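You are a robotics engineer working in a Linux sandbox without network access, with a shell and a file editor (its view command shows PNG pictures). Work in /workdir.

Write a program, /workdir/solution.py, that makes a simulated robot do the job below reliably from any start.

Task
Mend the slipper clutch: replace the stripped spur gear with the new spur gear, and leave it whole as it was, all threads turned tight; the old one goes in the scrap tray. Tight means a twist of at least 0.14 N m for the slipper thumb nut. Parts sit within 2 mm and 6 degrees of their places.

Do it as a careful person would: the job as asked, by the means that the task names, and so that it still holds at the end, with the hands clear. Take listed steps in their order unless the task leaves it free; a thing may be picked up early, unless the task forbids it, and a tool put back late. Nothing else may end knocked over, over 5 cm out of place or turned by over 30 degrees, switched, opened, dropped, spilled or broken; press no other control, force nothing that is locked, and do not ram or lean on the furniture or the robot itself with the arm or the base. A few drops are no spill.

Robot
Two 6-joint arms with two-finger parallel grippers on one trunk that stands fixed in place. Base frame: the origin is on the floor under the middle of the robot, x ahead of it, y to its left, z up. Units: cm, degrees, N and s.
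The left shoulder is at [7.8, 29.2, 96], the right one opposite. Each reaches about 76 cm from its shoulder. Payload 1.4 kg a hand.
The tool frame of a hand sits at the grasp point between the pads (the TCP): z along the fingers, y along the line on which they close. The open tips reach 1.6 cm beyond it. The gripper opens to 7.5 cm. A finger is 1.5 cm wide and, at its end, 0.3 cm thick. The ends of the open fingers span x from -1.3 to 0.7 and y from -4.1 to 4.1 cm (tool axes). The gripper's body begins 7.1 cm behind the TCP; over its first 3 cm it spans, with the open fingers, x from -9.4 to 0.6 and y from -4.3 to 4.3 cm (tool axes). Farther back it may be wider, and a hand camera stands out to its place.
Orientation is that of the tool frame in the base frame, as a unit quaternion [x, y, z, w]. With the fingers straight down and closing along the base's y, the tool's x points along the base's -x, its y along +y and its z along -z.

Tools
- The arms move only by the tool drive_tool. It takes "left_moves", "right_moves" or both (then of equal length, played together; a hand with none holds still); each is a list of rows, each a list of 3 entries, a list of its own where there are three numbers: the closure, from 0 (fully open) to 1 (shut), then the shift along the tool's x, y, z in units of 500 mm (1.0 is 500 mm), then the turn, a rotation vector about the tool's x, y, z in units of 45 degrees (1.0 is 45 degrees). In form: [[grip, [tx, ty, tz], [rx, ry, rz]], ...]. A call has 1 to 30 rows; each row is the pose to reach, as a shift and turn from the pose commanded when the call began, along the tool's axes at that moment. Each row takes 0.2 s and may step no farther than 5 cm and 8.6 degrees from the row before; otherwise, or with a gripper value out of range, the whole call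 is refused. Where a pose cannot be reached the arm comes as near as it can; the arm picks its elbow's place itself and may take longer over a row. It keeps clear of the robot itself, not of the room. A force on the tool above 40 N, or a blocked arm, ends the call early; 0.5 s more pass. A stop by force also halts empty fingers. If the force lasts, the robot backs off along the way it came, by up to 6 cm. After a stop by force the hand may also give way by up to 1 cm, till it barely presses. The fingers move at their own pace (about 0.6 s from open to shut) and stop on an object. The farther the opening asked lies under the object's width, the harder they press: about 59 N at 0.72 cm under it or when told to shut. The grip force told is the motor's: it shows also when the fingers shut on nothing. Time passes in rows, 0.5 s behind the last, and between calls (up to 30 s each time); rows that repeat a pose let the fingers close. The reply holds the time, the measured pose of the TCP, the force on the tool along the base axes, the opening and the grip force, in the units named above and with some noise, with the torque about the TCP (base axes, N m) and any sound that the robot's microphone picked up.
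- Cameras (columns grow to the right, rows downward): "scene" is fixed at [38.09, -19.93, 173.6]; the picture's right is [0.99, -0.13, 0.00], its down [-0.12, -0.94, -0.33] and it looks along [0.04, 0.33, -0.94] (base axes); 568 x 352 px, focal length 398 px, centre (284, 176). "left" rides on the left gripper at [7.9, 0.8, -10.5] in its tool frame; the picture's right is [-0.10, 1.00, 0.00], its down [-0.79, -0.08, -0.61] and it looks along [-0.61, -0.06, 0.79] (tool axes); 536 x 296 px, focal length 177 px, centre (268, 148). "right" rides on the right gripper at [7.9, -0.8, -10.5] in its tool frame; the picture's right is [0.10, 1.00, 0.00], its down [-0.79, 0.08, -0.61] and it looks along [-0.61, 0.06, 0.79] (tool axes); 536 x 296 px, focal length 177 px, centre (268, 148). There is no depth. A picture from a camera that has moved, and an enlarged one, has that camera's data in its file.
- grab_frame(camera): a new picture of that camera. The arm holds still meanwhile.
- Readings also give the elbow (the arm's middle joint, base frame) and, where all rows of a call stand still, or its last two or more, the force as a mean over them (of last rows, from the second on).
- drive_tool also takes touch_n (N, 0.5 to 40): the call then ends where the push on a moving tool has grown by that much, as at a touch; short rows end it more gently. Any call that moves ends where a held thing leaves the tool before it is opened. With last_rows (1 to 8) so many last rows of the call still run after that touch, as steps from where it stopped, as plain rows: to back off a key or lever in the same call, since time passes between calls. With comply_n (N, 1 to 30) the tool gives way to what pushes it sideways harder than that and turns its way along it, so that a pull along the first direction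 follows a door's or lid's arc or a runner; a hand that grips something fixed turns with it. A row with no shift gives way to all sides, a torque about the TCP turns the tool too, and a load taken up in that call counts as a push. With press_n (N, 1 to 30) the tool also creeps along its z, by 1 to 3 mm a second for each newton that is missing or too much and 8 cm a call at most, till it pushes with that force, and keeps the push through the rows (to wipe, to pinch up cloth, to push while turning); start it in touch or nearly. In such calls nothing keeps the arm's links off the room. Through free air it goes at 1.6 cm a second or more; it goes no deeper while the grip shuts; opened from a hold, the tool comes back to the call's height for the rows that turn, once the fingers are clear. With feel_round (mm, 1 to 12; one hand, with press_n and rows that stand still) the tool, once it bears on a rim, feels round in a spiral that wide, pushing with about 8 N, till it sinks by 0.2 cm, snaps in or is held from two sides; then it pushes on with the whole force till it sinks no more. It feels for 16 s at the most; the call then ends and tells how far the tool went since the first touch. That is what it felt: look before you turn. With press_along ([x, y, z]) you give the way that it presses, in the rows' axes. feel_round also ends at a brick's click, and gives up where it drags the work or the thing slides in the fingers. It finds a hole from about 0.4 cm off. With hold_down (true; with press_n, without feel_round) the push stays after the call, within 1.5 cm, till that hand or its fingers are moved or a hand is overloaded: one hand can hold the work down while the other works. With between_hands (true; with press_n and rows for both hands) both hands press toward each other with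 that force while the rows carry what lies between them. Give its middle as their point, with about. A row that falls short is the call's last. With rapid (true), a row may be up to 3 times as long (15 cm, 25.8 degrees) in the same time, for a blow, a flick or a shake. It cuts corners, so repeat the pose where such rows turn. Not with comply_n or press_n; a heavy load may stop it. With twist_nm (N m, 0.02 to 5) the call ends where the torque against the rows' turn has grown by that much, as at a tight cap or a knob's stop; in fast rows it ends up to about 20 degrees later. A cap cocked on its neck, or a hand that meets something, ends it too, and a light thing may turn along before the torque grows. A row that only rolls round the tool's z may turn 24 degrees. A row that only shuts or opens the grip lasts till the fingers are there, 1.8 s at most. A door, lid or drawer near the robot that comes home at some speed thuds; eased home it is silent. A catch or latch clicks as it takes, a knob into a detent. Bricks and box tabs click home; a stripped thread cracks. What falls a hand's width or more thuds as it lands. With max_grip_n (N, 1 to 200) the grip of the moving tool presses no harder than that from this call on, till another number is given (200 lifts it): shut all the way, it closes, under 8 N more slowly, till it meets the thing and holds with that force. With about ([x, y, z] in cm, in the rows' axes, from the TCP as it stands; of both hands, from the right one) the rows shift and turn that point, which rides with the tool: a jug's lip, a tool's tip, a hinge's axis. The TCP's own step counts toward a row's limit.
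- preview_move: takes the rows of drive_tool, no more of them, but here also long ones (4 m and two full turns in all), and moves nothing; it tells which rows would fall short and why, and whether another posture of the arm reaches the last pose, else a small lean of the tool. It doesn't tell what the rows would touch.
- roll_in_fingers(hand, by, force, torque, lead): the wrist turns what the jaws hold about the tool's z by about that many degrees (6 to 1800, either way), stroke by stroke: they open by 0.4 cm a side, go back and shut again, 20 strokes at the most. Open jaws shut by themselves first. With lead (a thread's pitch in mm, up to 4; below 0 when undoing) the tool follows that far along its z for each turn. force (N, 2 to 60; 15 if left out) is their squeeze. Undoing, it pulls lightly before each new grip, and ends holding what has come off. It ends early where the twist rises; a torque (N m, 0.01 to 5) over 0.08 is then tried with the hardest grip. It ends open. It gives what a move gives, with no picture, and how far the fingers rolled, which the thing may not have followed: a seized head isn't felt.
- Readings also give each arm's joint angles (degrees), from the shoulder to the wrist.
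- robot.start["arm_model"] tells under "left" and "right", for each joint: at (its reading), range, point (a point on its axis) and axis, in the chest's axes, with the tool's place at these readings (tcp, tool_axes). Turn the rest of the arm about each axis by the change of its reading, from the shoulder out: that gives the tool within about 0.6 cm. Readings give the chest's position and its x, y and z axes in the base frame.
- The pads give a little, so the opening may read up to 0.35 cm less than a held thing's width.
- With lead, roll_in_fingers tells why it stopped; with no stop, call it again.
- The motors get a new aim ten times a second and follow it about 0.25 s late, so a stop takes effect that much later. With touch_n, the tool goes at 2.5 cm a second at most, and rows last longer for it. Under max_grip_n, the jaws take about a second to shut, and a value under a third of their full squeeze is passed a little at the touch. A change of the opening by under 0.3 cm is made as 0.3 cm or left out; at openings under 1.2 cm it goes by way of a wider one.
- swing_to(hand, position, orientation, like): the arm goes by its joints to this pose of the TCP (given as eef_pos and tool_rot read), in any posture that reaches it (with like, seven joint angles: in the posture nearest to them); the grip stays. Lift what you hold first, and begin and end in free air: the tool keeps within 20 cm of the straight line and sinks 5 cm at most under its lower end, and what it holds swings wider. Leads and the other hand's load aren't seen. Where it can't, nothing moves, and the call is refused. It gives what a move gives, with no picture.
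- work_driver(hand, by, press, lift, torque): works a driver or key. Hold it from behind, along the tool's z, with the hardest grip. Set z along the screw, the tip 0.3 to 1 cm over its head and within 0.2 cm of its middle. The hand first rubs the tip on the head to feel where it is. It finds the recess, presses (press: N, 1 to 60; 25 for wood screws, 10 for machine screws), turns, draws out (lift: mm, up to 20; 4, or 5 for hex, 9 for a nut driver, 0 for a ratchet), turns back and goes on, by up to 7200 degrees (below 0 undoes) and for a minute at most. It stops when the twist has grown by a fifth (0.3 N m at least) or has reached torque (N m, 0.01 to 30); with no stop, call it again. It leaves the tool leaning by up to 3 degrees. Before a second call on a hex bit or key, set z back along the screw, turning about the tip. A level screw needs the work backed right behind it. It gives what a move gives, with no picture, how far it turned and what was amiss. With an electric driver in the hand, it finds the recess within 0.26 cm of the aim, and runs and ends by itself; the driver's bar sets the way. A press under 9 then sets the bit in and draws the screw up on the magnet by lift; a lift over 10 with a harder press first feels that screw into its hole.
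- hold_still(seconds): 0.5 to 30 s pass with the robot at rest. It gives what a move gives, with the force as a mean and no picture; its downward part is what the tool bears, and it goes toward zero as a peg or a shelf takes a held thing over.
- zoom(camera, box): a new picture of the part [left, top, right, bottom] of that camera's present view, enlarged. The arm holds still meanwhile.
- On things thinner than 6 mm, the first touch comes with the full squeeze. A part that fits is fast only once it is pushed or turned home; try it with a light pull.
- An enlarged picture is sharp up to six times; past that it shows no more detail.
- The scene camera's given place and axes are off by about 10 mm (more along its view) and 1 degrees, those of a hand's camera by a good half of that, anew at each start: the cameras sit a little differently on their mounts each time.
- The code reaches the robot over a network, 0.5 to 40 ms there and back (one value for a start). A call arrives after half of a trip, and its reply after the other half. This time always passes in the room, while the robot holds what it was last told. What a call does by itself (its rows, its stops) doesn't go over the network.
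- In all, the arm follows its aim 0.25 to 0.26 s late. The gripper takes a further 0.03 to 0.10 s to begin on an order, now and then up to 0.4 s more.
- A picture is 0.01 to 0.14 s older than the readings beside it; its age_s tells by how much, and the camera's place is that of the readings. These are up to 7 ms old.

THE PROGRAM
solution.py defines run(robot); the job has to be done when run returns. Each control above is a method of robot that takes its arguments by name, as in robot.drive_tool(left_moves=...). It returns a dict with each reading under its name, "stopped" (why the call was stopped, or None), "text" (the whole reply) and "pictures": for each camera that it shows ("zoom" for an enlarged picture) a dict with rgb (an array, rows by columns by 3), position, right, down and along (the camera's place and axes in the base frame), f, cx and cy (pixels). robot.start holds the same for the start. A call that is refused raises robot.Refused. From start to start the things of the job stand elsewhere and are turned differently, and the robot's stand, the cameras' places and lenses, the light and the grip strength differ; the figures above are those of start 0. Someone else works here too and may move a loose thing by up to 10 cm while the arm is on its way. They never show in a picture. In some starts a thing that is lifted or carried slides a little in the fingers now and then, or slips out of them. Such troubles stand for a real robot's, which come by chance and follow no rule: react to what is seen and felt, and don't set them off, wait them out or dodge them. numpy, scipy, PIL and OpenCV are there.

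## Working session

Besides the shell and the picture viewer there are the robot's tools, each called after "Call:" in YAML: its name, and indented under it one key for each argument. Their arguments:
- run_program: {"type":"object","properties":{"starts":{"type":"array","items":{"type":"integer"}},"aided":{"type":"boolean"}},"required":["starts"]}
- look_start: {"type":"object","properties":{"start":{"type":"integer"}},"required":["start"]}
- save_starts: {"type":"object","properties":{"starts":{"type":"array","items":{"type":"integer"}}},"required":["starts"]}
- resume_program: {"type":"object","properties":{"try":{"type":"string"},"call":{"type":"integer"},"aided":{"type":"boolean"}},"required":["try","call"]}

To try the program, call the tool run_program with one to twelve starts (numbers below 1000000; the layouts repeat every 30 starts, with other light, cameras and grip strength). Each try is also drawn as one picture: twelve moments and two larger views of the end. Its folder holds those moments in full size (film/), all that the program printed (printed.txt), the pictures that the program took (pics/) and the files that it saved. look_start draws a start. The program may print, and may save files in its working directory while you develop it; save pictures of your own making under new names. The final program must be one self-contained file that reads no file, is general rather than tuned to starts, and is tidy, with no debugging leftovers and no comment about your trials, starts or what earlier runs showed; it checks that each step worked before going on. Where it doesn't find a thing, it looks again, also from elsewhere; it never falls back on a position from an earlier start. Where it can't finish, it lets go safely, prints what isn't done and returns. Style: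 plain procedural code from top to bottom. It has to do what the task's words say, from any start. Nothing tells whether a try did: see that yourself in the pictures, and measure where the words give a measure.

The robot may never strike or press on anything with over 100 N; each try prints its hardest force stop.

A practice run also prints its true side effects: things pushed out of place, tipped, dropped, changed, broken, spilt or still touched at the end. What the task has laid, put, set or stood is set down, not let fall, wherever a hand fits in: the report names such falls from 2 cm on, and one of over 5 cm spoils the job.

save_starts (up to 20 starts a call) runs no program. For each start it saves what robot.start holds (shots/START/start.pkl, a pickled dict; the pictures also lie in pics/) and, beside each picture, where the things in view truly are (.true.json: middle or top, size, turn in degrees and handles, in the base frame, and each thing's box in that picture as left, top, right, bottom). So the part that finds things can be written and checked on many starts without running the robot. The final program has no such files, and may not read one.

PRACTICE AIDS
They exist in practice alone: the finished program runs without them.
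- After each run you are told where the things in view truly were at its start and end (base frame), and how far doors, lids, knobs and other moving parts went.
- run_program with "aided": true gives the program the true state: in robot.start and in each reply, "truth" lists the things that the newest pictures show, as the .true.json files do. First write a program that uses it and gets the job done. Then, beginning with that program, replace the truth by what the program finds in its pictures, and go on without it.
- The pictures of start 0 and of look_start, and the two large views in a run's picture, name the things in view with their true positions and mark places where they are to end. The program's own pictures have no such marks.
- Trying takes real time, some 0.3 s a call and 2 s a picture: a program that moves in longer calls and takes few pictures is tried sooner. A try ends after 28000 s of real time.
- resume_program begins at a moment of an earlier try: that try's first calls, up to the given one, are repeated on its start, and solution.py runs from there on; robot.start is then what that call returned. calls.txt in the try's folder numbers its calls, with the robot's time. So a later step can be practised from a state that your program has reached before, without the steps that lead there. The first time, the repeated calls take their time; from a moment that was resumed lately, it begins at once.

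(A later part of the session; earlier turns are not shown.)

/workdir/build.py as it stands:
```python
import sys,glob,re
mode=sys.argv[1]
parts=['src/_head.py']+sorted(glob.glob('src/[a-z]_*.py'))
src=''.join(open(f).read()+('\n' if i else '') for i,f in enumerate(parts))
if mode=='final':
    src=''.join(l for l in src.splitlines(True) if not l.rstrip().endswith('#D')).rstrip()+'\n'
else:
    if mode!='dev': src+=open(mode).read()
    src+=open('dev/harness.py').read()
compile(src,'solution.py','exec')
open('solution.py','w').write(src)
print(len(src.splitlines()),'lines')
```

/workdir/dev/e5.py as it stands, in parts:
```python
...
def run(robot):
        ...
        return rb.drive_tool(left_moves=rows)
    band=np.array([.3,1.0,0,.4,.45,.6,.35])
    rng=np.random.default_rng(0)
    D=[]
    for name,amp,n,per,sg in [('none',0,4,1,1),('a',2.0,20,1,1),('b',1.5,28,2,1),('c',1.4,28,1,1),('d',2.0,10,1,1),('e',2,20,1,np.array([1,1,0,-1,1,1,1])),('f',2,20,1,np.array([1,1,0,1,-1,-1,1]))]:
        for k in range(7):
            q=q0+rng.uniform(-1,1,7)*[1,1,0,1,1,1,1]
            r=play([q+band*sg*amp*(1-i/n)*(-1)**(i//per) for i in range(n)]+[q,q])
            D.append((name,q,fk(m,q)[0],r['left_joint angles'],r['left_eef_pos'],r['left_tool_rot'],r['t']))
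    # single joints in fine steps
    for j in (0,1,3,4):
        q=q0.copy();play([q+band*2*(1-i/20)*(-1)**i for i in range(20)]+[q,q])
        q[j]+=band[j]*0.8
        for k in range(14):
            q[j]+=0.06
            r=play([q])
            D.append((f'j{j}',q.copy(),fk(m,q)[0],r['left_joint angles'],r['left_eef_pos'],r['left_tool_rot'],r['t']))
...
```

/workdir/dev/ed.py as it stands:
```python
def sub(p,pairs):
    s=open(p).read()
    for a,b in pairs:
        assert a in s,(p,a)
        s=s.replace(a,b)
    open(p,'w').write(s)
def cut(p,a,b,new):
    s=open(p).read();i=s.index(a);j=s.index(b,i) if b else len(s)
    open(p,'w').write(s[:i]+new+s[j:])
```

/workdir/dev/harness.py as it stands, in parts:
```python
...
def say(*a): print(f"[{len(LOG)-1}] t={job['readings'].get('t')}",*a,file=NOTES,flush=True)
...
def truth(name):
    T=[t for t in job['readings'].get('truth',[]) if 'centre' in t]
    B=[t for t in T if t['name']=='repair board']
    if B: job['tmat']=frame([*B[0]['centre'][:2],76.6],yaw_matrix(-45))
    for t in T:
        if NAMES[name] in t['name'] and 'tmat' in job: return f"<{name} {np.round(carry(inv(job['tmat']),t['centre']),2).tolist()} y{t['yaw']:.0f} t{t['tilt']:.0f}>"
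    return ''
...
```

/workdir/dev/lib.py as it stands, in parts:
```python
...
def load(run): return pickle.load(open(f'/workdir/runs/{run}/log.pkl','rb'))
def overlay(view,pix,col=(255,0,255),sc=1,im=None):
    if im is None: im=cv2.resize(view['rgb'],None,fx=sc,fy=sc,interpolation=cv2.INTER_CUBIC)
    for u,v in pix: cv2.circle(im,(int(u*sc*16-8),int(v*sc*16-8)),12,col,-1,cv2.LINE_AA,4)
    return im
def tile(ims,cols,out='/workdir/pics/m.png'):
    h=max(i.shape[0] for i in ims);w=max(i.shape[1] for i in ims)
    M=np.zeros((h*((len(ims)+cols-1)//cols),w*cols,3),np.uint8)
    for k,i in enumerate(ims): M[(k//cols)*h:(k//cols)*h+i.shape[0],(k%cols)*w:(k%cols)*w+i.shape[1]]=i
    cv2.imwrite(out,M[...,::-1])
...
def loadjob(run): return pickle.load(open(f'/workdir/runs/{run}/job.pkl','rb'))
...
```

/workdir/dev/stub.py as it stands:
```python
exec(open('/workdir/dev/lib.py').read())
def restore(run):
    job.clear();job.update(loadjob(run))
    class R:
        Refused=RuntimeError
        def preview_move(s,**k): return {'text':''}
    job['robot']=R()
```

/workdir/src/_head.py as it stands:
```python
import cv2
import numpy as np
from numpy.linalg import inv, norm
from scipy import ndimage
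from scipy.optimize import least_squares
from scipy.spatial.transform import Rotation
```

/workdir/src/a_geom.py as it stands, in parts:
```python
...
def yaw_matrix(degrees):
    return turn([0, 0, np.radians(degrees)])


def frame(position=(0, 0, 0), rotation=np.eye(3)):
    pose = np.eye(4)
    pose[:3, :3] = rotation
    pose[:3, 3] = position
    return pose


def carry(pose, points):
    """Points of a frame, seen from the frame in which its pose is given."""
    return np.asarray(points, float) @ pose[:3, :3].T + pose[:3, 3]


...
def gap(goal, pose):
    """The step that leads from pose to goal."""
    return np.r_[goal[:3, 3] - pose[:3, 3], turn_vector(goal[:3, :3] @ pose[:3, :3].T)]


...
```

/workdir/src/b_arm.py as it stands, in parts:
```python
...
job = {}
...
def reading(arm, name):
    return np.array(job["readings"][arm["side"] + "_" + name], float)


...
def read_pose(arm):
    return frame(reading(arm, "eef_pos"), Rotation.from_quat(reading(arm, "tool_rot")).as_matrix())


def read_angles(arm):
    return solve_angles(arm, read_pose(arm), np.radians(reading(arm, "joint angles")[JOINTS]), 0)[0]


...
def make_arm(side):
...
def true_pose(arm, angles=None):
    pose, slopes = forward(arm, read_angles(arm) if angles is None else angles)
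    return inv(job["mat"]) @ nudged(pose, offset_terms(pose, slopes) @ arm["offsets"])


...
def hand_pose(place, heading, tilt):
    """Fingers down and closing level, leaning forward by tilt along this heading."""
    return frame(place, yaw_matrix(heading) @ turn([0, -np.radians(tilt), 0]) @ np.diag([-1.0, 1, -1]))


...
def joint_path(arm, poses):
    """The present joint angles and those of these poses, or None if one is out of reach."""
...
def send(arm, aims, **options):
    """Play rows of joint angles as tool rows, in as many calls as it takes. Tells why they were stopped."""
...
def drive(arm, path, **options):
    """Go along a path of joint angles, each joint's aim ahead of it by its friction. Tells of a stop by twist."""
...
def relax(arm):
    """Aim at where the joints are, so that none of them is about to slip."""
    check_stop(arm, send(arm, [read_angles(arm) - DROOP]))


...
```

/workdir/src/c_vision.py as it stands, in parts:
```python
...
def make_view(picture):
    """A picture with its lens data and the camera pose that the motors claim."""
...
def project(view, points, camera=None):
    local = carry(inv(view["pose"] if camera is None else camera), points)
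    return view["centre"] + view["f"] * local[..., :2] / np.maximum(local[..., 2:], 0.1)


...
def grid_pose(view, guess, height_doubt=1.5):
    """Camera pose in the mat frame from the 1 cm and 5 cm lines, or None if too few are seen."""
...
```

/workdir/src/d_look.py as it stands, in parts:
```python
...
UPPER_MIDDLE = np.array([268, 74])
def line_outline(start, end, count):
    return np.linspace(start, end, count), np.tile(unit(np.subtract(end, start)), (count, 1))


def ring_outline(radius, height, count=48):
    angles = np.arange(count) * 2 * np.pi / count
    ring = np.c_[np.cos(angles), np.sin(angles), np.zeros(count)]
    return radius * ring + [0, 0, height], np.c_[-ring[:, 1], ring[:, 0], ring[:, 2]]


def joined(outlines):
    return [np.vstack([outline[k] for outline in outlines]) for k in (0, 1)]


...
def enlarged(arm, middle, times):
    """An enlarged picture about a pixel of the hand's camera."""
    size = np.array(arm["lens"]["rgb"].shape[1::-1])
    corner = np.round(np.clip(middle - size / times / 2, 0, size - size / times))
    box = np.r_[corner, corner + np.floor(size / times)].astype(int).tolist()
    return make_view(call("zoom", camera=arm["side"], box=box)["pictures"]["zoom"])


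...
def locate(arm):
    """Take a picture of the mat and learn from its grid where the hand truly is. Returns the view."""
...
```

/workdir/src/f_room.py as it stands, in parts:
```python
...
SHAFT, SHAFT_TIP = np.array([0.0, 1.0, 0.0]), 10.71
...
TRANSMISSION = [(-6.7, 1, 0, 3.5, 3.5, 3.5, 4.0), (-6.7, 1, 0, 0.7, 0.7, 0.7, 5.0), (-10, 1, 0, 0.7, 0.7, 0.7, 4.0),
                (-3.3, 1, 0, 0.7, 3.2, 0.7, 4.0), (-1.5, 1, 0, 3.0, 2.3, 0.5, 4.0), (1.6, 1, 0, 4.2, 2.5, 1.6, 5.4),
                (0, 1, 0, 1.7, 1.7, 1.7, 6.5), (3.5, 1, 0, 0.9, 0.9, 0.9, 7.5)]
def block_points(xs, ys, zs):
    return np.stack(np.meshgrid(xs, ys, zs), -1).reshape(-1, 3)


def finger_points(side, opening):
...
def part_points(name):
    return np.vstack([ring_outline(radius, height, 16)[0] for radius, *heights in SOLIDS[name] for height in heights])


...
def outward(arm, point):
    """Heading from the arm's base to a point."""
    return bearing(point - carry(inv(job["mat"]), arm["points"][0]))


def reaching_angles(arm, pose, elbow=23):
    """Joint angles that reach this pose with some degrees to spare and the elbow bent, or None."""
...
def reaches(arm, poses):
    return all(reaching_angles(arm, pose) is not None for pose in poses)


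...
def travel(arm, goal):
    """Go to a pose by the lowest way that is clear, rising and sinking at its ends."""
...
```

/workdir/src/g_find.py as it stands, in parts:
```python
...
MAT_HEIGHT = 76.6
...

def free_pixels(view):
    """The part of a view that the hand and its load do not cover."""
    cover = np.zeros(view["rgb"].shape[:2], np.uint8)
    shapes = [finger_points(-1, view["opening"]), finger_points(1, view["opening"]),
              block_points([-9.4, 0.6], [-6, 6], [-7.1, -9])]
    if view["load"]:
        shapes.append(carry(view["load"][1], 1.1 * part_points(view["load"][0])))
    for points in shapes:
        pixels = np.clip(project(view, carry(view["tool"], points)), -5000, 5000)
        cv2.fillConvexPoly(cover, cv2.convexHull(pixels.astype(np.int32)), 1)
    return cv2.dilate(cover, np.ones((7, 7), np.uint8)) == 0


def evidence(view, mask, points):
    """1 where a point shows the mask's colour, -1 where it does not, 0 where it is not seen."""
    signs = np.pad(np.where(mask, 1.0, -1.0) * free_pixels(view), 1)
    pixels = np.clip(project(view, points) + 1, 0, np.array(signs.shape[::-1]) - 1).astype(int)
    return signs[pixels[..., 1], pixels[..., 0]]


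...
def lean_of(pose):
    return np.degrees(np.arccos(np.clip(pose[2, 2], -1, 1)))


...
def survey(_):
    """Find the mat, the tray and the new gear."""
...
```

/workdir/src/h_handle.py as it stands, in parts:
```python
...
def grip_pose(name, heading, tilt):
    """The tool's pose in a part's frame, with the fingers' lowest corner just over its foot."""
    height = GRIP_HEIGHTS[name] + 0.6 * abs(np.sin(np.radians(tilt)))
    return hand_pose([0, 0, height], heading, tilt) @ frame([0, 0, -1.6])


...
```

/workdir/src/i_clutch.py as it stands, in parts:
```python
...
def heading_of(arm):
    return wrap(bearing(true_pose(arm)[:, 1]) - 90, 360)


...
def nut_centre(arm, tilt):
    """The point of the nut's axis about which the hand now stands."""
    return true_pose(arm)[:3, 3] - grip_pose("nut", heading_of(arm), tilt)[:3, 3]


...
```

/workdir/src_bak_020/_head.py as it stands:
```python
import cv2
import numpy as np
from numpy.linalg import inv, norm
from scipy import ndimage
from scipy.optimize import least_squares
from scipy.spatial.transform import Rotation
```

```bash
cd /workdir && grep -nE "line|tray \[|stroke 2|tighten" runs/024_start8/notes.txt | cut -c1-60 | sed -n '2,14p;38,44p'; cat > /tmp/a.py <<'EOF'
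exec(open('dev/lib.py').read())
L=load('024_start8');J=loadjob('024_start8')
import re
N=[l for l in open('runs/024_start8/notes.txt')]
idx=[int(l[1:l.index(']')]) for l in N if ' line ' in l]
for i in idx[:18]:
    r=L[i-1][2];loc=[l for l in N if l.startswith(f'[{i}]') and 'locate' in l][0]
    print(i,r['left_joint angles'],loc.split('left')[1].strip()[:28],[l for l in N if l.startswith(f'[{i}]') and ' line ' in l][0].split('line')[1].strip())
ims=[]
for l in N:
    if ' tray [' in l:
        c=int(l[1:l.index(']')]);im=np.ascontiguousarray(list(L[c][2]['pictures'].values())[0]['rgb'][...,:3]);ims.append(im)
tile(ims[1:5],2)
from collections import Counter
print(Counter(n for n,k,r in L))
EOF
python3 /tmp/a.py; ls -la --time-style=full-iso runs/024_start8 | head; uptime
```

```text
84:[181] t=323.4 tray [15.581  3.33   1.   ] 0.6486752683935
86:[185] t=325.3 tray [13.406  2.323 -1.   ] 0.6224244505494
88:[189] t=327.6 tray [ 11.648   5.052 -32.   ] 0.5975135237
91:[193] t=332.4 tray [10.51 -2.63 23.  ] 0.3757422215184862
93:[198] t=336.7 tray [13.523  3.219 40.   ] 0.6669329073482
95:[202] t=340.5 tray [15.401  3.241 -1.   ] 0.7639504662895
97:[206] t=342.9 tray [15.829  3.418  0.   ] 0.7348333218303
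117:[241] t=377.6 line [-0.186  0.015]
119:[243] t=379.1 line [0.227 0.005]
121:[245] t=380.5 line [-0.087  0.008]
123:[247] t=382.0 line [-0.094  0.009]
125:[249] t=383.4 line [0.118 0.02 ]
127:[251] t=384.9 line [-0.018  0.03 ]
242:[402] t=521.8 line [-0.032 -0.019]
249:[413] t=544.5 stroke 218 False 0.07 <nut [-0.0, 0.99, 10
275:[465] t=734.1 stroke 2085 False 0.05 <nut [-0.07, 1.06, 
277:[469] t=748.2 stroke 2187 True -0.11 <nut [-0.0, 0.99, 1
279:[475] t=757.4 tighten 0.26 -2 True (0.07, [(1.0, 0.1, 0.
241 [21.4, 40.0, 0.0, 68.1, 50.6, 93.4, 3.6] [ 0.014 -0.027  0.049 -0.051 [-0.186  0.015]
243 [21.4, 40.1, 0.0, 68.1, 49.3, 93.5, 3.6] [-0.024  0.047  0.006  0.018 [0.227 0.005]
245 [21.4, 40.1, 0.0, 68.1, 50.2, 93.4, 3.6] [ 0.022 -0.019  0.018  0.062 [-0.087  0.008]
247 [21.4, 40.1, 0.0, 68.3, 50.1, 93.4, 3.6] [-0.007  0.012 -0.004 -0.025 [-0.094  0.009]
249 [21.4, 40.1, 0.0, 68.5, 49.3, 93.4, 3.6] [-0.016  0.019 -0.011  0.048 [0.118 0.02 ]
251 [21.3, 40.1, 0.0, 68.4, 49.8, 93.3, 3.6] [-0.005 -0.049  0.037  0.105 [-0.018  0.03 ]
280 [21.2, 44.6, 0.0, 59.8, 58.3, 93.8, 5.7] [-0.049 -0.    -0.071 -0.034 [-0.166 -0.102]
282 [21.2, 44.6, 0.0, 60.2, 57.2, 93.3, 5.7] [ 0.03  -0.007 -0.036  0.005 [0.082 0.078]
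284 [21.3, 44.6, 0.0, 60.1, 57.9, 93.7, 5.6] [-0.04   0.059  0.049 -0.098 [-0.103 -0.076]
286 [21.3, 44.6, 0.0, 60.5, 57.2, 93.7, 5.6] [-0.023  0.024 -0.042  0.04  [ 0.019 -0.066]
288 [21.1, 44.6, 0.0, 60.5, 57.1, 93.4, 5.6] [ 0.043 -0.078 -0.009 -0.022 [ 0.008 -0.082]
290 [21.1, 44.6, 0.0, 60.6, 57.1, 93.2, 5.7] [-0.032  0.107  0.045  0.038 [ 0.01  -0.096]
326 [21.5, 45.0, 0.0, 59.6, 57.8, 92.3, -0.1] [ 0.045 -0.168 -0.098 -0.064 [-0.094  0.047]
328 [21.6, 45.0, 0.0, 59.9, 57.3, 92.4, -0.1] [-0.05   0.137  0.025  0.036 [-0.006  0.057]
330 [21.6, 45.0, 0.0, 59.9, 57.5, 92.7, -0.1] [ 0.011 -0.092 -0.052 -0.118 [-0.065  0.001]
332 [21.6, 44.9, 0.0, 60.0, 57.5, 92.8, -0.1] [ 0.022  0.023  0.038  0.045 [-0.092 -0.028]
334 [21.6, 44.9, 0.0, 60.4, 56.6, 92.8, -0.1] [-0.028 -0.006 -0.033 -0.079 [ 0.085 -0.051]
336 [21.7, 44.9, 0.0, 60.5, 56.2, 92.8, -0.2] [ 0.037  0.014  0.026  0.015 [0.179 0.001]
Counter({'drive_tool': 306, 'zoom': 139, 'preview_move': 26, 'grab_frame': 9, 'start': 1})
total 78480
drwxr-xr-x  4 agent agent     4096 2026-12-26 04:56:17.334531597 +0000 .
drwxr-xr-x 47 agent agent     4096 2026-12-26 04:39:48.694489898 +0000 ..
-rw-r--r--  1 agent agent    10093 1970-01-01 00:00:00.000000000 +0000 calls.txt
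drwxr-xr-x  2 agent agent     4096 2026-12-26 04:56:17.286531595 +0000 film
-rw-r--r--  1 agent agent  1462035 1970-01-01 00:00:00.000000000 +0000 film.png
-rw-r--r--  1 agent agent  5211753 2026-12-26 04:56:01.586530933 +0000 job.pkl
-rw-r--r--  1 agent agent 73527921 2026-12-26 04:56:01.570530932 +0000 log.pkl
-rw-r--r--  1 agent agent    21948 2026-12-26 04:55:59.594530849 +0000 notes.txt
drwxr-xr-x  2 agent agent    12288 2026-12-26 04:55:59.523931100 +0000 pics
 04:56:54 up  3:21,  0 users,  load average: 0.00, 0.04, 0.16
```

View /workdir/pics/m.png

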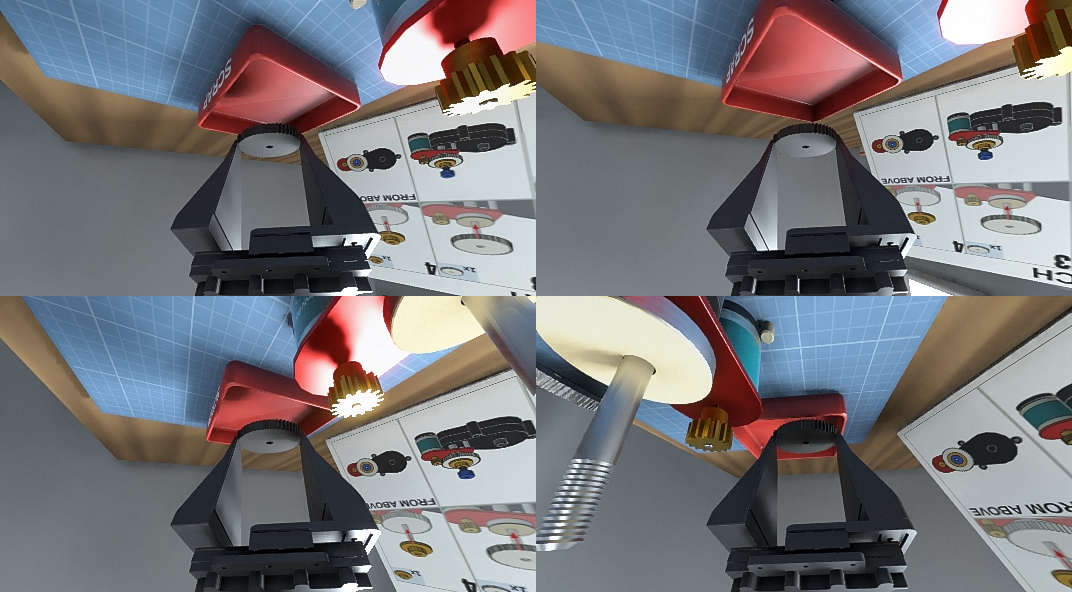

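```bash
cd /workdir && sed -n '468,482p' runs/024_start8/calls.txt | cut -c1-150; cat > dev/exp_t.py <<'EOF'

def run(robot):
    import pickle
    job.update(pickle.load(open('/workdir/runs/024_start8/job.pkl','rb')))
    job.update(robot=robot,readings=dict(robot.start))
    arm=job['left'];arm['aim']=read_angles(arm);arm['opening']=0
    tilt=15
    h0=heading_of(arm);c=nut_centre(arm,tilt)
    for d in np.arange(1.5,62,1.5):
        drive(arm,joint_path(arm,[frame(c)@grip_pose('nut',h0-d,tilt)]*2))
        say(d,round(h0-heading_of(arm),1),reading(arm,'torque')[2],job['readings'].get('left_gripper_force'),truth('nut')[-12:],truth('trans')[-12:],job['readings'].get('sound',''))
EOF
python3 build.py dev/exp_t.py
```

```text
468 741.2 s drive_tool
469 748.2 s drive_tool
470 749.2 s drive_tool
471 752.9 s drive_tool
472 753.8 s drive_tool
473 755.1 s drive_tool
474 756.2 s drive_tool
475 757.4 s drive_tool
476 758.3 s drive_tool
477 760.1 s drive_tool
478 760.1 s zoom
479 760.2 s zoom
480 764.4 s drive_tool
1821 lines
```

Call:
resume_program:
  try: "runs/024_start8"
  call: 473
  aided: true

```text
start 8: the program ran to its end; ended at 794 s after 41 calls; force stops 0; side effects: slipper nut is still touched; picture: runs/025_start8/film.png
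truly, at the start (base frame, cm): new spur gear middle [46.0, -0.7, 76.9], turned -140.0 degrees; outer slipper plate middle [52.1, 13.2, 84.5], turned -45.0 degrees; slipper thumb nut middle [52.1, 13.2, 86.9], turned -45.0 degrees; stripped spur gear middle [52.1, 13.2, 83.5], turned -45.0 degrees; scrap tray top [64.1, 4.0, 77.0], turned -45.0 degrees; transmission middle [50.4, 14.9, 81.9], turned -45.0 degrees; repair board middle [51.4, 12.5, 76.2], turned -45.0 degrees
truly, at the end (base frame, cm): new spur gear middle [52.1, 13.3, 83.5], turned -165.0 degrees; outer slipper plate middle [52.1, 13.3, 84.5], turned -51.0 degrees; slipper thumb nut middle [52.1, 13.3, 86.9], turned -48.0 degrees; stripped spur gear middle [64.2, 4.0, 77.4], turned -35.0 degrees; scrap tray top [64.1, 4.0, 77.0], turned -45.0 degrees; transmission middle [50.4, 15.0, 82.0], turned -45.0 degrees; repair board middle [51.4, 12.5, 76.2], turned -45.0 degrees; scrap tray middle [64.1, 4.0, 77.8], turned -45.0 degrees; slipper leaflet middle [77.1, 32.9, 88.3], turned -60.0 degrees
```

```bash
cd /workdir; r=$(ls -d runs/025*); cut -d' ' -f3- $r/notes.txt | cut -c1-90
```

```text
1.5 0.6 0.22 53.5 .4] y-15 t0> .4] y-45 t0> 
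3.0 1.4 0.21 54.3 .3] y-16 t0> .4] y-45 t0> 
4.5 2.7 0.23 53.9 .3] y-17 t0> .4] y-45 t0> 
6.0 4.2 0.28 54.1 .3] y-19 t0> .4] y-45 t0> 
7.5 5.9 0.26 54.0 .3] y-20 t0> .4] y-45 t0> 
9.0 7.3 0.27 54.4 .3] y-22 t0> .4] y-45 t0> 
10.5 8.5 0.3 53.7 .3] y-23 t0> .4] y-45 t0> 
12.0 9.9 0.3 54.1 .3] y-25 t0> .4] y-45 t0> 
13.5 11.4 0.33 53.9 .3] y-26 t0> .3] y-45 t0> 
15.0 12.9 0.36 54.0 .3] y-27 t0> .3] y-45 t0> 
16.5 14.7 0.37 54.3 .3] y-29 t0> .4] y-45 t0> 
18.0 15.6 0.36 54.4 .3] y-30 t0> .3] y-45 t0> 
19.5 17.2 0.38 53.8 .3] y-31 t0> .3] y-45 t0> 
21.0 18.3 0.41 54.2 .3] y-33 t0> .4] y-45 t0> 
22.5 20.1 0.37 54.0 .3] y-34 t0> .3] y-45 t0> 
24.0 21.5 0.43 54.1 .3] y-36 t0> .4] y-45 t0> 
25.5 23.0 0.43 53.9 .3] y-37 t0> .4] y-45 t0> 
27.0 24.1 0.39 54.3 .3] y-38 t0> .4] y-45 t0> 
28.5 25.6 0.44 54.3 .3] y-39 t0> .3] y-45 t0> 
30.0 26.8 0.39 54.4 .3] y-40 t0> .3] y-45 t0> 
31.5 28.7 0.42 53.6 .3] y-41 t0> .3] y-45 t0> 
33.0 29.6 0.46 53.9 .3] y-42 t0> .3] y-45 t0> 
34.5 31.7 0.48 53.9 .3] y-43 t0> .3] y-45 t0> 
36.0 33.1 0.51 54.1 .3] y-44 t0> .4] y-45 t0> 
37.5 34.7 0.4 53.8 .3] y-44 t0> .4] y-45 t0> 
39.0 36.1 0.39 53.7 .3] y-45 t0> .4] y-45 t0> 
40.5 37.7 0.39 53.8 .3] y-45 t0> .4] y-45 t0> 
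42.0 39.4 0.38 53.7 .3] y-46 t0> .4] y-45 t0> 
43.5 41.4 0.41 54.5 .3] y-46 t0> .3] y-45 t0> 
45.0 42.6 0.41 54.2 .3] y-47 t0> .3] y-45 t0> 
46.5 44.4 0.35 53.9 .3] y-47 t0> .3] y-45 t0> 
48.0 45.5 0.33 53.8 .3] y-48 t0> .3] y-45 t0> 
49.5 47.5 0.33 54.0 .3] y-48 t0> .3] y-45 t0> 
51.0 49.2 0.26 53.3 .3] y-48 t0> .4] y-45 t0> 
52.5 51.2 0.28 54.5 .3] y-48 t0> .4] y-45 t0> 
54.0 52.6 0.23 54.0 .3] y-48 t0> .4] y-45 t0> 
55.5 54.5 0.19 54.2 .3] y-48 t0> .4] y-45 t0> 
57.0 56.0 0.13 53.8 .3] y-48 t0> .3] y-45 t0> 
58.5 58.1 0.1 54.1 .3] y-48 t0> .3] y-45 t0> 
60.0 58.9 0.11 54.3 .3] y-48 t0> .4] y-45 t0> 
61.5 60.7 0.11 54.3 .3] y-48 t0> .4] y-45 t0> 
```

```bash
cd /workdir && cat > /tmp/a.py <<'EOF'
exec(open('dev/lib.py').read())
def tz(r):
    z=Rotation.from_quat(r['left_tool_rot']).as_matrix()[:,2]
    return round(float(np.dot(r['left_torque'],z)/z[2]),2)
for run in ('019_start3','020_start25','024_start8'):
    L=load(run)
    print(run,[tz(r) for i,(n,k,r) in enumerate(L) if 'twist_nm' in k and not r['stopped']][:24])
    print('   z',[r['left_torque'][2] for i,(n,k,r) in enumerate(L) if 'twist_nm' in k and not r['stopped']][:24])
L=load('025_start8');print([tz(r) for n,k,r in L[1:]]);print([k for k in L[3][2] if 'left' in k])
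EOF
python3 /tmp/a.py
```

```text
019_start3 [-0.0, 0.07, 0.04, 0.07, 0.03, 0.02, 0.02, 0.03, 0.12, 0.08, 0.01, 0.04, 0.0, 0.0, 0.01]
   z [0.03, 0.08, 0.05, 0.07, 0.08, 0.04, 0.04, 0.03, 0.11, 0.06, 0.04, 0.08, 0.07, 0.06, 0.07]
020_start25 [0.05, 0.01, 0.02, 0.02, 0.02, 0.06, 0.03, 0.03, 0.02, 0.01, 0.06, -0.01, 0.02, 0.06, 0.06, 0.14, 0.17, 0.16, 0.23, 0.34, 0.28, 0.37, 0.35, 0.28]
   z [0.08, 0.04, 0.04, 0.06, 0.09, 0.09, 0.05, 0.09, 0.02, 0.01, 0.1, 0.04, 0.07, 0.05, 0.03, 0.17, 0.23, 0.22, 0.3, 0.35, 0.3, 0.37, 0.36, 0.34]
024_start8 [0.0, 0.03, 0.1, 0.07, 0.09, 0.03, 0.09, 0.0, 0.08, 0.04, 0.09, 0.09, 0.08, 0.03, -0.0]
   z [0.03, 0.07, 0.08, 0.05, 0.07, 0.06, 0.11, 0.05, 0.11, 0.07, 0.06, 0.1, 0.11, 0.05, 0.05]
[0.25, 0.22, 0.21, 0.21, 0.25, 0.17, 0.33, 0.21, 0.3, 0.27, 0.35, 0.36, 0.4, 0.37, 0.34, 0.29, 0.38, 0.42, 0.36, 0.39, 0.39, 0.43, 0.47, 0.4, 0.39, 0.27, 0.42, 0.31, 0.42, 0.35, 0.31, 0.34, 0.28, 0.24, 0.26, 0.19, 0.15, 0.1, 0.08, 0.06, 0.05]
['left_eef_pos', 'left_tool_rot', 'left_wrist_force', 'left_torque', 'left_gripper_width', 'left_gripper_force', 'left_joint angles', 'left_elbow', "left joints allow a turn about the tool's z of"]
```

```bash
cd /workdir && python3 - <<'EOF'
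exec(open('dev/ed.py').read())
cut('src/g_find.py','def free_pixels(','def evidence(','''def uncovered(view, shapes):
    """The pixels of a view that none of these convex shapes covers."""
    cover = np.zeros(view["rgb"].shape[:2], np.uint8)
    for points in shapes:
        pixels = np.clip(project(view, points), -5000, 5000)
        cv2.fillConvexPoly(cover, cv2.convexHull(pixels.astype(np.int32)), 1)
    return cv2.dilate(cover, np.ones((5, 5), np.uint8)) == 0


def free_pixels(view):
    """The part of a view that the hand and its load do not cover."""
    shapes = [finger_points(-1, view["opening"]), finger_points(1, view["opening"]),
              block_points([-9.4, 0.6], [-6, 6], [-7.1, -9])]
    if view["load"]:
        shapes.append(carry(view["load"][1], 1.1 * part_points(view["load"][0])))
    return uncovered(view, [carry(view["tool"], points) for points in shapes])


def rounded_outline(half, radius, height):
    """The straight sides of a level rectangle with round corners."""
    return joined([[part @ yaw_matrix(90 * k) for part in
                    line_outline([half[k % 2], radius - half[1 - k % 2], height], [half[k % 2], half[1 - k % 2] - radius, height], 20)]
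                   for k in range(4)])


def open_pixels(view):
    """The part of a view that neither the hand nor the transmission covers."""
    return free_pixels(view) & uncovered(view, [
        np.vstack([ring_outline(radius, height, 12)[0] + corner for height in (top - 4, top)
                   for corner in block_points([x - length + radius, x + length - radius], [y - width + radius, y + width - radius], [0])])
        for x, y, _, length, width, radius, top in TRANSMISSION])


''')
EOF
cat > /tmp/a.py <<'EOF'
exec(open('dev/stub.py').read())
restore('024_start8');L=load('024_start8')
ims=[]
for c in (13,181,185,189):
    v=make_view(list(L[c][2]['pictures'].values())[0]);v.update(job['views'][c])
    v['rgb']=(v['rgb']*(0.55+0.45*open_pixels(v)[...,None])).astype(np.uint8)
    T=frame([15,3,0]);im=None
    for half,h,col in ((5.5,2.4,(0,255,0)),(5.1,2.4,(255,255,0)),(5.5,0,(0,255,255)),(5.1,.4,(255,255,255))):
        im=overlay(v,project(v,carry(T,rounded_outline([half,half],.8,h)[0]))[::2],col,3,im)
    u,w=(project(v,[15,3,1])*3).astype(int);im=np.pad(im,((200,200),(300,300),(0,0)));ims.append(im[w:w+400,u:u+600])
tile(ims,2)
EOF
python3 /tmp/a.py
```

```text
(no output)
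```

View /workdir/pics/m.png

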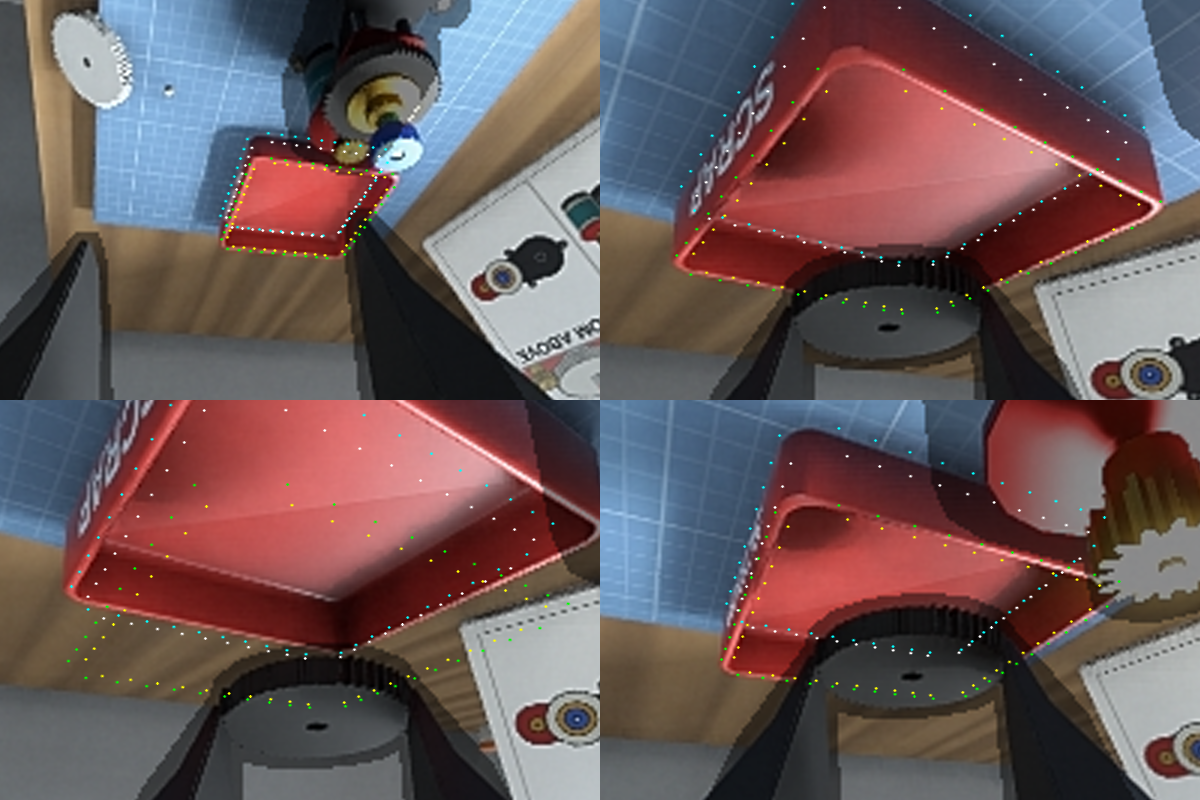

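```bash
cd /workdir && sed -n '80,104p' runs/024_start8/notes.txt | cut -c1-130; cat runs/02[0-4]*/notes.txt runs/019*/notes.txt | grep locate | grep -v None | python3 -c "
import sys,re,numpy as np
A=np.array([[float(x) for x in l[l.rindex('[')+1:l.rindex(']')].split()] for l in sys.stdin]);n=np.linalg.norm(A[:,:3],axis=1);r=np.linalg.norm(A[:,3:],axis=1)
print(len(A),np.percentile(n,[50,90,99]),np.percentile(r,[50,90,99]));print(A[n>0.45].round(2))"; cat runs/02[0-4]*/notes.txt | grep -c 'locate left None'
```

```text
[174] t=316.1 locate left [-0.117  0.181 -0.062 -0.032  0.056  0.376]
[175] t=316.1 grip fit [0.103 0.054 0.   ] 0.6089385474860335
[177] t=319.3 hold old gear [ 0.124 -0.     2.018] slid 0.007 tipped 0.8 0.72 [-0.008  1.143 11.696] <old gear [-0.0, 0.99, 12.1] 
[180] t=323.4 locate left [-0.249 -0.232 -0.013  0.082  0.073 -0.274]
[181] t=323.4 tray [15.581  3.33   1.   ] 0.6486752683935783
[184] t=325.3 locate left None
[185] t=325.3 tray [13.406  2.323 -1.   ] 0.6224244505494505
[188] t=327.6 locate left [ 0.172 -0.007 -0.08   0.136  0.074  0.05 ]
[189] t=327.6 tray [ 11.648   5.052 -32.   ] 0.5975135237733701
[189] t=327.6 SETBACK the tray does not stay in one place <old gear [12.59, 2.12, 4.7] y-44 t1>
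[192] t=332.4 locate left [-0.32   0.149  0.11   0.001 -0.041  0.269]
[193] t=332.4 tray [10.51 -2.63 23.  ] 0.37574222151848624
[197] t=336.7 locate left [ 0.106  0.118 -0.194  0.091  0.124 -0.003]
[198] t=336.7 tray [13.523  3.219 40.   ] 0.6669329073482428
[201] t=340.5 locate left [-0.178 -0.392 -0.334 -0.265  0.654 -0.36 ]
[202] t=340.5 tray [15.401  3.241 -1.   ] 0.7639504662895583
[205] t=342.9 locate left [ 0.603  0.585  1.032  0.41  -1.529  0.345]
[206] t=342.9 tray [15.829  3.418  0.   ] 0.7348333218303541
[208] t=344.6 locate left [-0.292 -0.092 -0.457 -0.366  0.891  0.079]
[209] t=344.6 hold old gear [ 0.124 -0.     2.018] slid 0.009 tipped 1.0 0.71 [14.781  3.336  2.103] <old gear [14.71, 3.25, 2.5] 
[210] t=346.6 down old gear [15.274  3.101  0.728] [15.401  3.241  0.846] <old gear [15.13, 3.11, 1.2] y-35 t8>
[214] t=349.8 locate left [ 0.09  -0.275 -0.145  0.015  0.091 -0.326]
[215] t=349.8 loose old gear [15.061  3.021  0.4  ] 0.0 0.73 <old gear [15.06, 3.04, 0.8] y-35 t0>
[215] t=349.8 ===== put on the new gear
[217] t=351.2 travel 7 0.21 0.2
459 [0.10795369 0.30541614 0.57286102] [0.17759223 0.37849678 1.1882411 ]
[[ 0.05  0.68 -0.15  0.24  0.35  0.05]
 [ 0.22  0.45  0.   -0.04 -0.01  0.42]
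 [-1.19  0.09  0.    0.4   0.13 -0.41]
 [-0.35  0.12 -0.61  1.61  0.65 -0.16]
 [ 0.06  0.31 -0.33  0.43  0.33 -0.07]
 [-0.18 -0.39 -0.33 -0.26  0.65 -0.36]
 [ 0.6   0.58  1.03  0.41 -1.53  0.34]
 [-0.29 -0.09 -0.46 -0.37  0.89  0.08]
 [ 0.1   0.38  0.28  0.35  0.05  0.21]
 [ 0.15 -0.48  0.11 -1.44 -0.43 -0.1 ]
 [-0.5   0.33 -0.05 -0.11  0.21  0.21]
 [ 0.26 -0.39 -0.1  -0.01 -0.14 -0.44]]
4
```

```bash
cd /workdir && cat > /tmp/a.py <<'EOF'
exec(open('dev/stub.py').read())
restore('024_start8');L=load('024_start8')
for c in list(range(178,190))+[200,204,207]:
    n,k,r=L[c]
    print(c,n,r.get('t'),r.get('left_eef_pos'),r.get('left_joint angles'),r.get('left_wrist_force'),r.get('stopped'),[ (p.get('age_s'),np.round(p['position'],1)) for p in r.get('pictures',{}).values()])
for c in (181,185,189): print(job['views'][c]['pose'][:3,3],job['views'][c]['tool'][:3,3])
ims=[np.ascontiguousarray(list(L[c][2]['pictures'].values())[0]['rgb'][...,:3]) for c in (180,184,201,205)]
tile(ims,2)
EOF
python3 /tmp/a.py
```

```text
178 preview_move None None None None None []
179 drive_tool 323.4 [63.25, 2.61, 83.79] [28.3, 73.3, 0.0, 26.5, 43.5, 105.3, 19.2] [-10.7, 5.6, -0.2] None []
180 zoom None None None None None [(0.039, array([50.6,  4.2, 86.9]))]
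181 grab_frame None None None None None [(0.029, array([50.6,  4.2, 86.9]))]
182 preview_move None None None None None []
183 drive_tool 325.3 [63.62, 3.37, 83.48] [28.0, 66.7, 0.0, 41.9, 31.6, 107.0, 18.3] [6.2, -3.9, -1.0] None []
184 zoom None None None None None [(0.028, array([50.8,  4.8, 85.9]))]
185 grab_frame None None None None None [(0.041, array([50.9,  4.7, 86. ]))]
186 preview_move None None None None None []
187 drive_tool 327.6 [61.06, 4.5, 83.74] [26.3, 65.7, 0.0, 39.5, 41.9, 97.9, 9.9] [-1.0, 0.0, -1.4] None []
188 zoom None None None None None [(0.052, array([49.2,  8.1, 88.1]))]
189 grab_frame None None None None None [(0.042, array([49.2,  8.1, 88.1]))]
200 drive_tool 340.5 [61.94, 4.46, 83.74] [26.6, 71.4, 0.0, 28.3, 48.0, 102.5, 18.6] [-2.6, 1.4, -0.2] None []
204 drive_tool 342.9 [64.04, 3.01, 84.85] [28.1, 65.6, 0.0, 41.8, 30.8, 106.8, 18.4] [6.9, -2.6, 1.3] None []
207 drive_tool 344.6 [62.9, 3.38, 81.58] [28.4, 66.1, 0.0, 47.1, 27.7, 107.2, 18.1] [0.6, -1.0, -0.4] None []
[ 3.604 -6.297  9.544] [14.559  1.89   6.009]
[ 3.322 -5.7    8.381] [14.344  2.704  5.657]
[ 0.027 -4.429 10.875] [11.849  1.612  6.049]
```

View /workdir/pics/m.png

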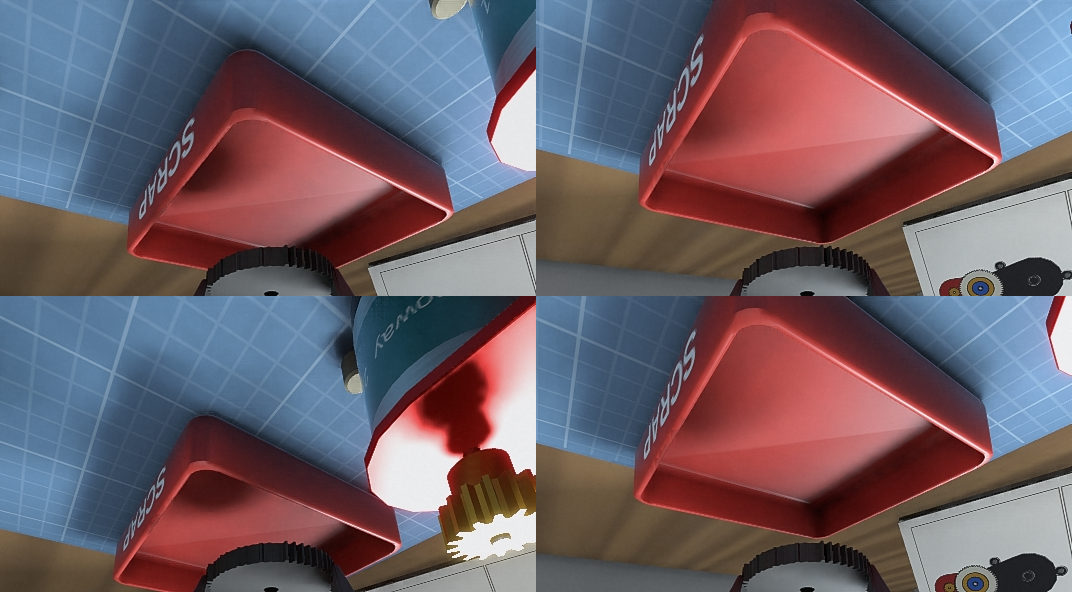

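```bash
cd /workdir && cat > /tmp/a.py <<'EOF'
exec(open('dev/stub.py').read())
restore('024_start8');L=load('024_start8')
T=job['tmat']
for c in (177,181,185,189,193,198,202,206,209):
    r=L[c][2];v=job['views'][c]
    g=[t for t in r['truth'] if 'stripped' in t['name'] and 'centre' in t];tr=[t for t in r['truth'] if 'scrap' in t['name'] and 'centre' in t]
    print(c,carry(v['tool']@v['load'][1],[0,0,.4]),[(carry(inv(T),t['centre']),t['tilt']) for t in g],round(lean_of(v['tool']@v['load'][1]),1),[carry(inv(T),t['centre']) for t in tr])
EOF
python3 /tmp/a.py
```

```text
177 [-0.007  1.145 12.096] [(array([-0.  ,  0.99, 12.1 ]), 1)] 0.3 [array([14.991,  2.97 ,  1.2  ])]
181 [15.362  2.556  4.701] [(array([15.274,  2.546,  4.8  ]), 6)] 6.0 [array([14.991,  2.97 ,  1.2  ])]
185 [15.192  3.434  4.414] [(array([16.334,  3.748,  6.1  ]), 12)] 9.5 [array([14.991,  2.97 ,  1.2  ])]
189 [12.637  2.073  4.648] [(array([12.587,  2.121,  4.7  ]), 1)] 0.6 [array([14.991,  2.97 ,  1.2  ])]
193 [10.915  4.768  3.82 ] [(array([10.819,  4.738,  3.9  ]), 1)] 1.2 [array([14.991,  2.97 ,  1.2  ])]
198 [-2.707 -8.083 18.296] [(array([-2.758, -8.132, 18.3  ]), 10)] 10.3 [array([14.991,  2.97 ,  1.2  ])]
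202 [12.833  2.667  4.196] [(array([12.799,  2.616,  4.3  ]), 1)] 0.5 [array([14.991,  2.97 ,  1.2  ])]
206 [16.197  3.919  6.285] [(array([15.839,  3.818,  5.8  ]), 11)] 12.0 [array([14.991,  2.97 ,  1.2  ])]
209 [14.738  3.292  2.498] [(array([14.708,  3.253,  2.5  ]), 9)] 8.9 [array([14.991,  2.97 ,  1.2  ])]
```

```bash
cd /workdir && cat > /tmp/a.py <<'EOF'
exec(open('dev/stub.py').read())
restore('024_start8');L=load('024_start8')
arm=job['left']
for c in (179,183,187,191,200,204,207,210):
    r=L[c][2]
    if 'left_eef_pos' not in r: continue
    job['readings'].update(r);q=read_angles(arm)
    m=min(job['moves'],key=lambda m:norm(m[3]-q))
    print(c,len(m[2]),'lag',np.degrees(m[2][-1]-m[3]).round(1),'moved',np.degrees(m[3]-m[1][0]).round(1),r['left_torque'],r['left_wrist_force'],r['left_elbow'])
    if c+1<len(L) and L[c+1][2].get('pictures'):
        p=list(L[c+1][2]['pictures'].values())[0];print('    cam',(inv(read_pose(arm))@make_view(p)['claimed'])[:3,3])
print(L[183][2]['text'][:600])
EOF
python3 /tmp/a.py
```

```text
179 14 lag [-0.1  1.3 -1.8  1.1 -0.5 -0.2] moved [  6.3  44.4 -61.1  12.4   9.9  13.6] [-0.03, -0.12, 0.03] [-10.7, 5.6, -0.2] [30.01, 17.11, 103.6]
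    cam [  7.92    0.755 -10.49 ]
183 2 lag [-0.1 -1.  -0.1 -0.8  0.6 -0.2] moved [ -0.3  -6.7  15.6 -12.1   1.6  -1. ] [-0.02, 0.12, -0.01] [6.2, -3.9, -1.0] [29.2, 17.69, 106.49]
    cam [  7.868   0.685 -10.518]
187 5 lag [-0.1 -0.2 -1.5  1.1 -0.4 -0.3] moved [-1.7 -1.  -2.4 10.4 -9.1 -8.3] [0.01, -0.06, 0.03] [-1.0, 0.0, -1.4] [29.4, 18.49, 106.91]
    cam [  7.912   0.761 -10.488]
191 17 lag [ 0.1  1.5 -2.1 -0.1  0.   0.2] moved [ -6.    4.4  -7.2   6.2 -17.9 -31.6] [0.03, 0.08, 0.01] [-4.4, 2.5, 0.4] [31.2, 20.69, 104.9]
    cam [  7.884   0.741 -10.471]
200 13 lag [-0.2  0.8 -0.7  0.4  0.8  0.6] moved [ -4.7  47.2 -49.1  -7.9   9.   15.6] [-0.02, -0.03, -0.04] [-2.6, 1.4, -0.2] [30.19, 17.9, 104.39]
    cam [  8.045   0.786 -10.444]
204 4 lag [ 0.4 -1.2  1.6 -1.1  0.7 -0.3] moved [  1.4  -5.9  13.7 -17.4   4.3  -0.3] [-0.04, 0.09, -0.01] [6.9, -2.6, 1.3] [29.01, 17.69, 106.91]
    cam [  7.899   0.726 -10.505]
207 4 lag [ 0.5  0.6 -0.1 -0.4  0.4  0. ] moved [ 0.3  0.4  5.4 -3.2  0.4 -0.3] [0.05, 0.11, 0.01] [0.6, -1.0, -0.4] [28.99, 17.59, 106.72]
    cam [  7.907   0.699 -10.496]
210 6 lag [ 0.3  1.2 -0.4 -0.4 -0.4  0.2] moved [ 0.2  0.7  2.3 -4.3 -0.3  0.4] [0.06, 0.1, 0.01] [-0.2, 0.7, 2.0] [28.99, 17.39, 106.41]
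t: 325.3
left_eef_pos: [63.62, 3.37, 83.48]
left_tool_rot: [0.029, 0.931, -0.005, 0.365]
left_wrist_force: [6.2, -3.9, -1.0]
left_torque: [-0.02, 0.12, -0.01]
left_gripper_width: 5.16
left_gripper_force: 42.5
left_joint angles: [28.0, 66.7, 0.0, 41.9, 31.6, 107.0, 18.3]
left_elbow: [29.2, 17.69, 106.49]
right_eef_pos: [24.44, -30.2, 101.27]
right_tool_rot: [0.002, 1.0, -0.004, 0.003]
right_wrist_force: [-0.2, -0.1, -0.4]
right_torque: [0.01, -0.03, -0.03]
right_gripper_width: 7.51
right_gripper_force: 0.0
right_joint angles: [-0.1, -9.4, 0.0, 105.7, 83.4, 90.5, 0.1]
right_elbow: [3.72, -30.0, 
```

```bash
cd /workdir && cat > dev/exp_fine.py <<'EOF'

def run(robot):
    job.update({"robot": robot, "readings": dict(robot.start), "mat": frame([0, 0, MAT_HEIGHT]), "lying": {},
                "shaft": SHAFT, "stack": ["old gear", "plate", "spring", "nut"], "nut loose": False, "undone": 0,
                "working": "left", "dropped": None})
    job.update(left=make_arm("left"), right=make_arm("right"))
    survey(None)
    arm=job["left"]
    p=np.array([12,-7,9.0]);h=outward(arm,p)
    ok=[t for t in range(10,45) if reaches(arm,[hand_pose(p,h,t)])]
    A,B=hand_pose(p,h,ok[0]),hand_pose(p,h,ok[0]+7)
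    say(ok[0],np.degrees(reaching_angles(arm,A)),np.degrees(reaching_angles(arm,B)))
    def peek(tag):
        view=enlarged(arm,UPPER_MIDDLE,2)
        pose=grid_pose(view,true_pose(arm)@arm["eye"],2.5)
        say('peek',tag,None if pose is None else gap(pose@inv(arm["eye"]),true_pose(arm))*[1,1,1,57,57,57],np.degrees(read_angles(arm))[1:4])
    travel(arm,A);relax(arm);locate(arm)
    for shares in ([.5,1],[.14,.5,.86,1],np.cumsum([.4,1,1,1,1,1,1,.4])/6.8):
        for goal in (B,A):
            q0=read_angles(arm);q1=reaching_angles(arm,goal,10)
            drive(arm,[q0]+[q0+s*(q1-q0) for s in shares]);peek(len(shares))
            send(arm,[arm["aim"]]);peek('+')
EOF
python3 build.py dev/exp_fine.py
```

```text
1852 lines
```

Call:
run_program:
  starts: [8]

```text
start 8: the program ran to its end; ended at 18 s after 21 calls; force stops 0; side effects: none; picture: runs/026_start8/film.png
truly, at the start (base frame, cm): new spur gear middle [46.0, -0.7, 76.9], turned -140.0 degrees; outer slipper plate middle [52.1, 13.2, 84.5], turned -45.0 degrees; slipper thumb nut middle [52.1, 13.2, 86.9], turned -45.0 degrees; stripped spur gear middle [52.1, 13.2, 83.5], turned -45.0 degrees; scrap tray top [64.1, 4.0, 77.0], turned -45.0 degrees; transmission middle [50.4, 14.9, 81.9], turned -45.0 degrees; repair board middle [51.4, 12.5, 76.2], turned -45.0 degrees
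truly, at the end (base frame, cm): new spur gear middle [46.0, -0.7, 76.9], turned -140.0 degrees; outer slipper plate middle [52.1, 13.2, 84.5], turned -45.0 degrees; slipper thumb nut middle [52.1, 13.2, 86.9], turned -45.0 degrees; stripped spur gear middle [52.1, 13.2, 83.5], turned -45.0 degrees; scrap tray top [64.1, 4.0, 77.0], turned -45.0 degrees; scrap tray middle [64.1, 4.0, 77.8], turned -45.0 degrees; repair board middle [51.4, 12.5, 76.2], turned -45.0 degrees; transmission middle [50.4, 14.9, 81.9], turned -45.0 degrees; slipper leaflet middle [77.1, 32.9, 88.3], turned -60.0 degrees
EXC File "solution.py", line 1835, in run
    try: _run(Rec(robot))
         ~~~~^^^^^^^^^^^^
  File "solution.py", line 1814, in run
    drive(arm,[q0]+[q0+s*(q1-q0) for s in shares]);peek(len(shares))
                          ~~^~~
TypeError: unsupported operand type(s) for -: 'NoneType' and 'float'
```

```bash
cd /workdir; tail -15 runs/026*/notes.txt | cut -c1-150
```

```text
[12] t=11.0 locate left [ 0.025  0.107  0.088 -0.097 -0.072 -0.333]
[13] t=11.0 tray [15.669  2.724  3.   ] 0.7930283224400873
[14] t=11.0 loose new gear [  5.597 -12.966  -0.023] 38.0 0.96 
[14] t=11.0 24 [34.065 69.43  23.755 60.159 93.353  2.54 ] [34.169 55.065 53.511 37.748 93.712  2.526]
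[17] t=16.5 locate left [-0.328 -0.182 -0.211  0.007  0.309 -0.106]
[19] t=17.5 peek 2 [ 1.769  0.489  2.288  0.895 -3.471  0.005] [55.84  52.505 38.162]
[21] t=18.4 peek + [ 0.268  0.174 -0.031  0.061 -0.063  0.029] [55.666 52.592 38.042]
Traceback (most recent call last):
  File "solution.py", line 1835, in run
    try: _run(Rec(robot))
         ~~~~^^^^^^^^^^^^
  File "solution.py", line 1814, in run
    drive(arm,[q0]+[q0+s*(q1-q0) for s in shares]);peek(len(shares))
                          ~~^~~
TypeError: unsupported operand type(s) for -: 'NoneType' and 'float'
```

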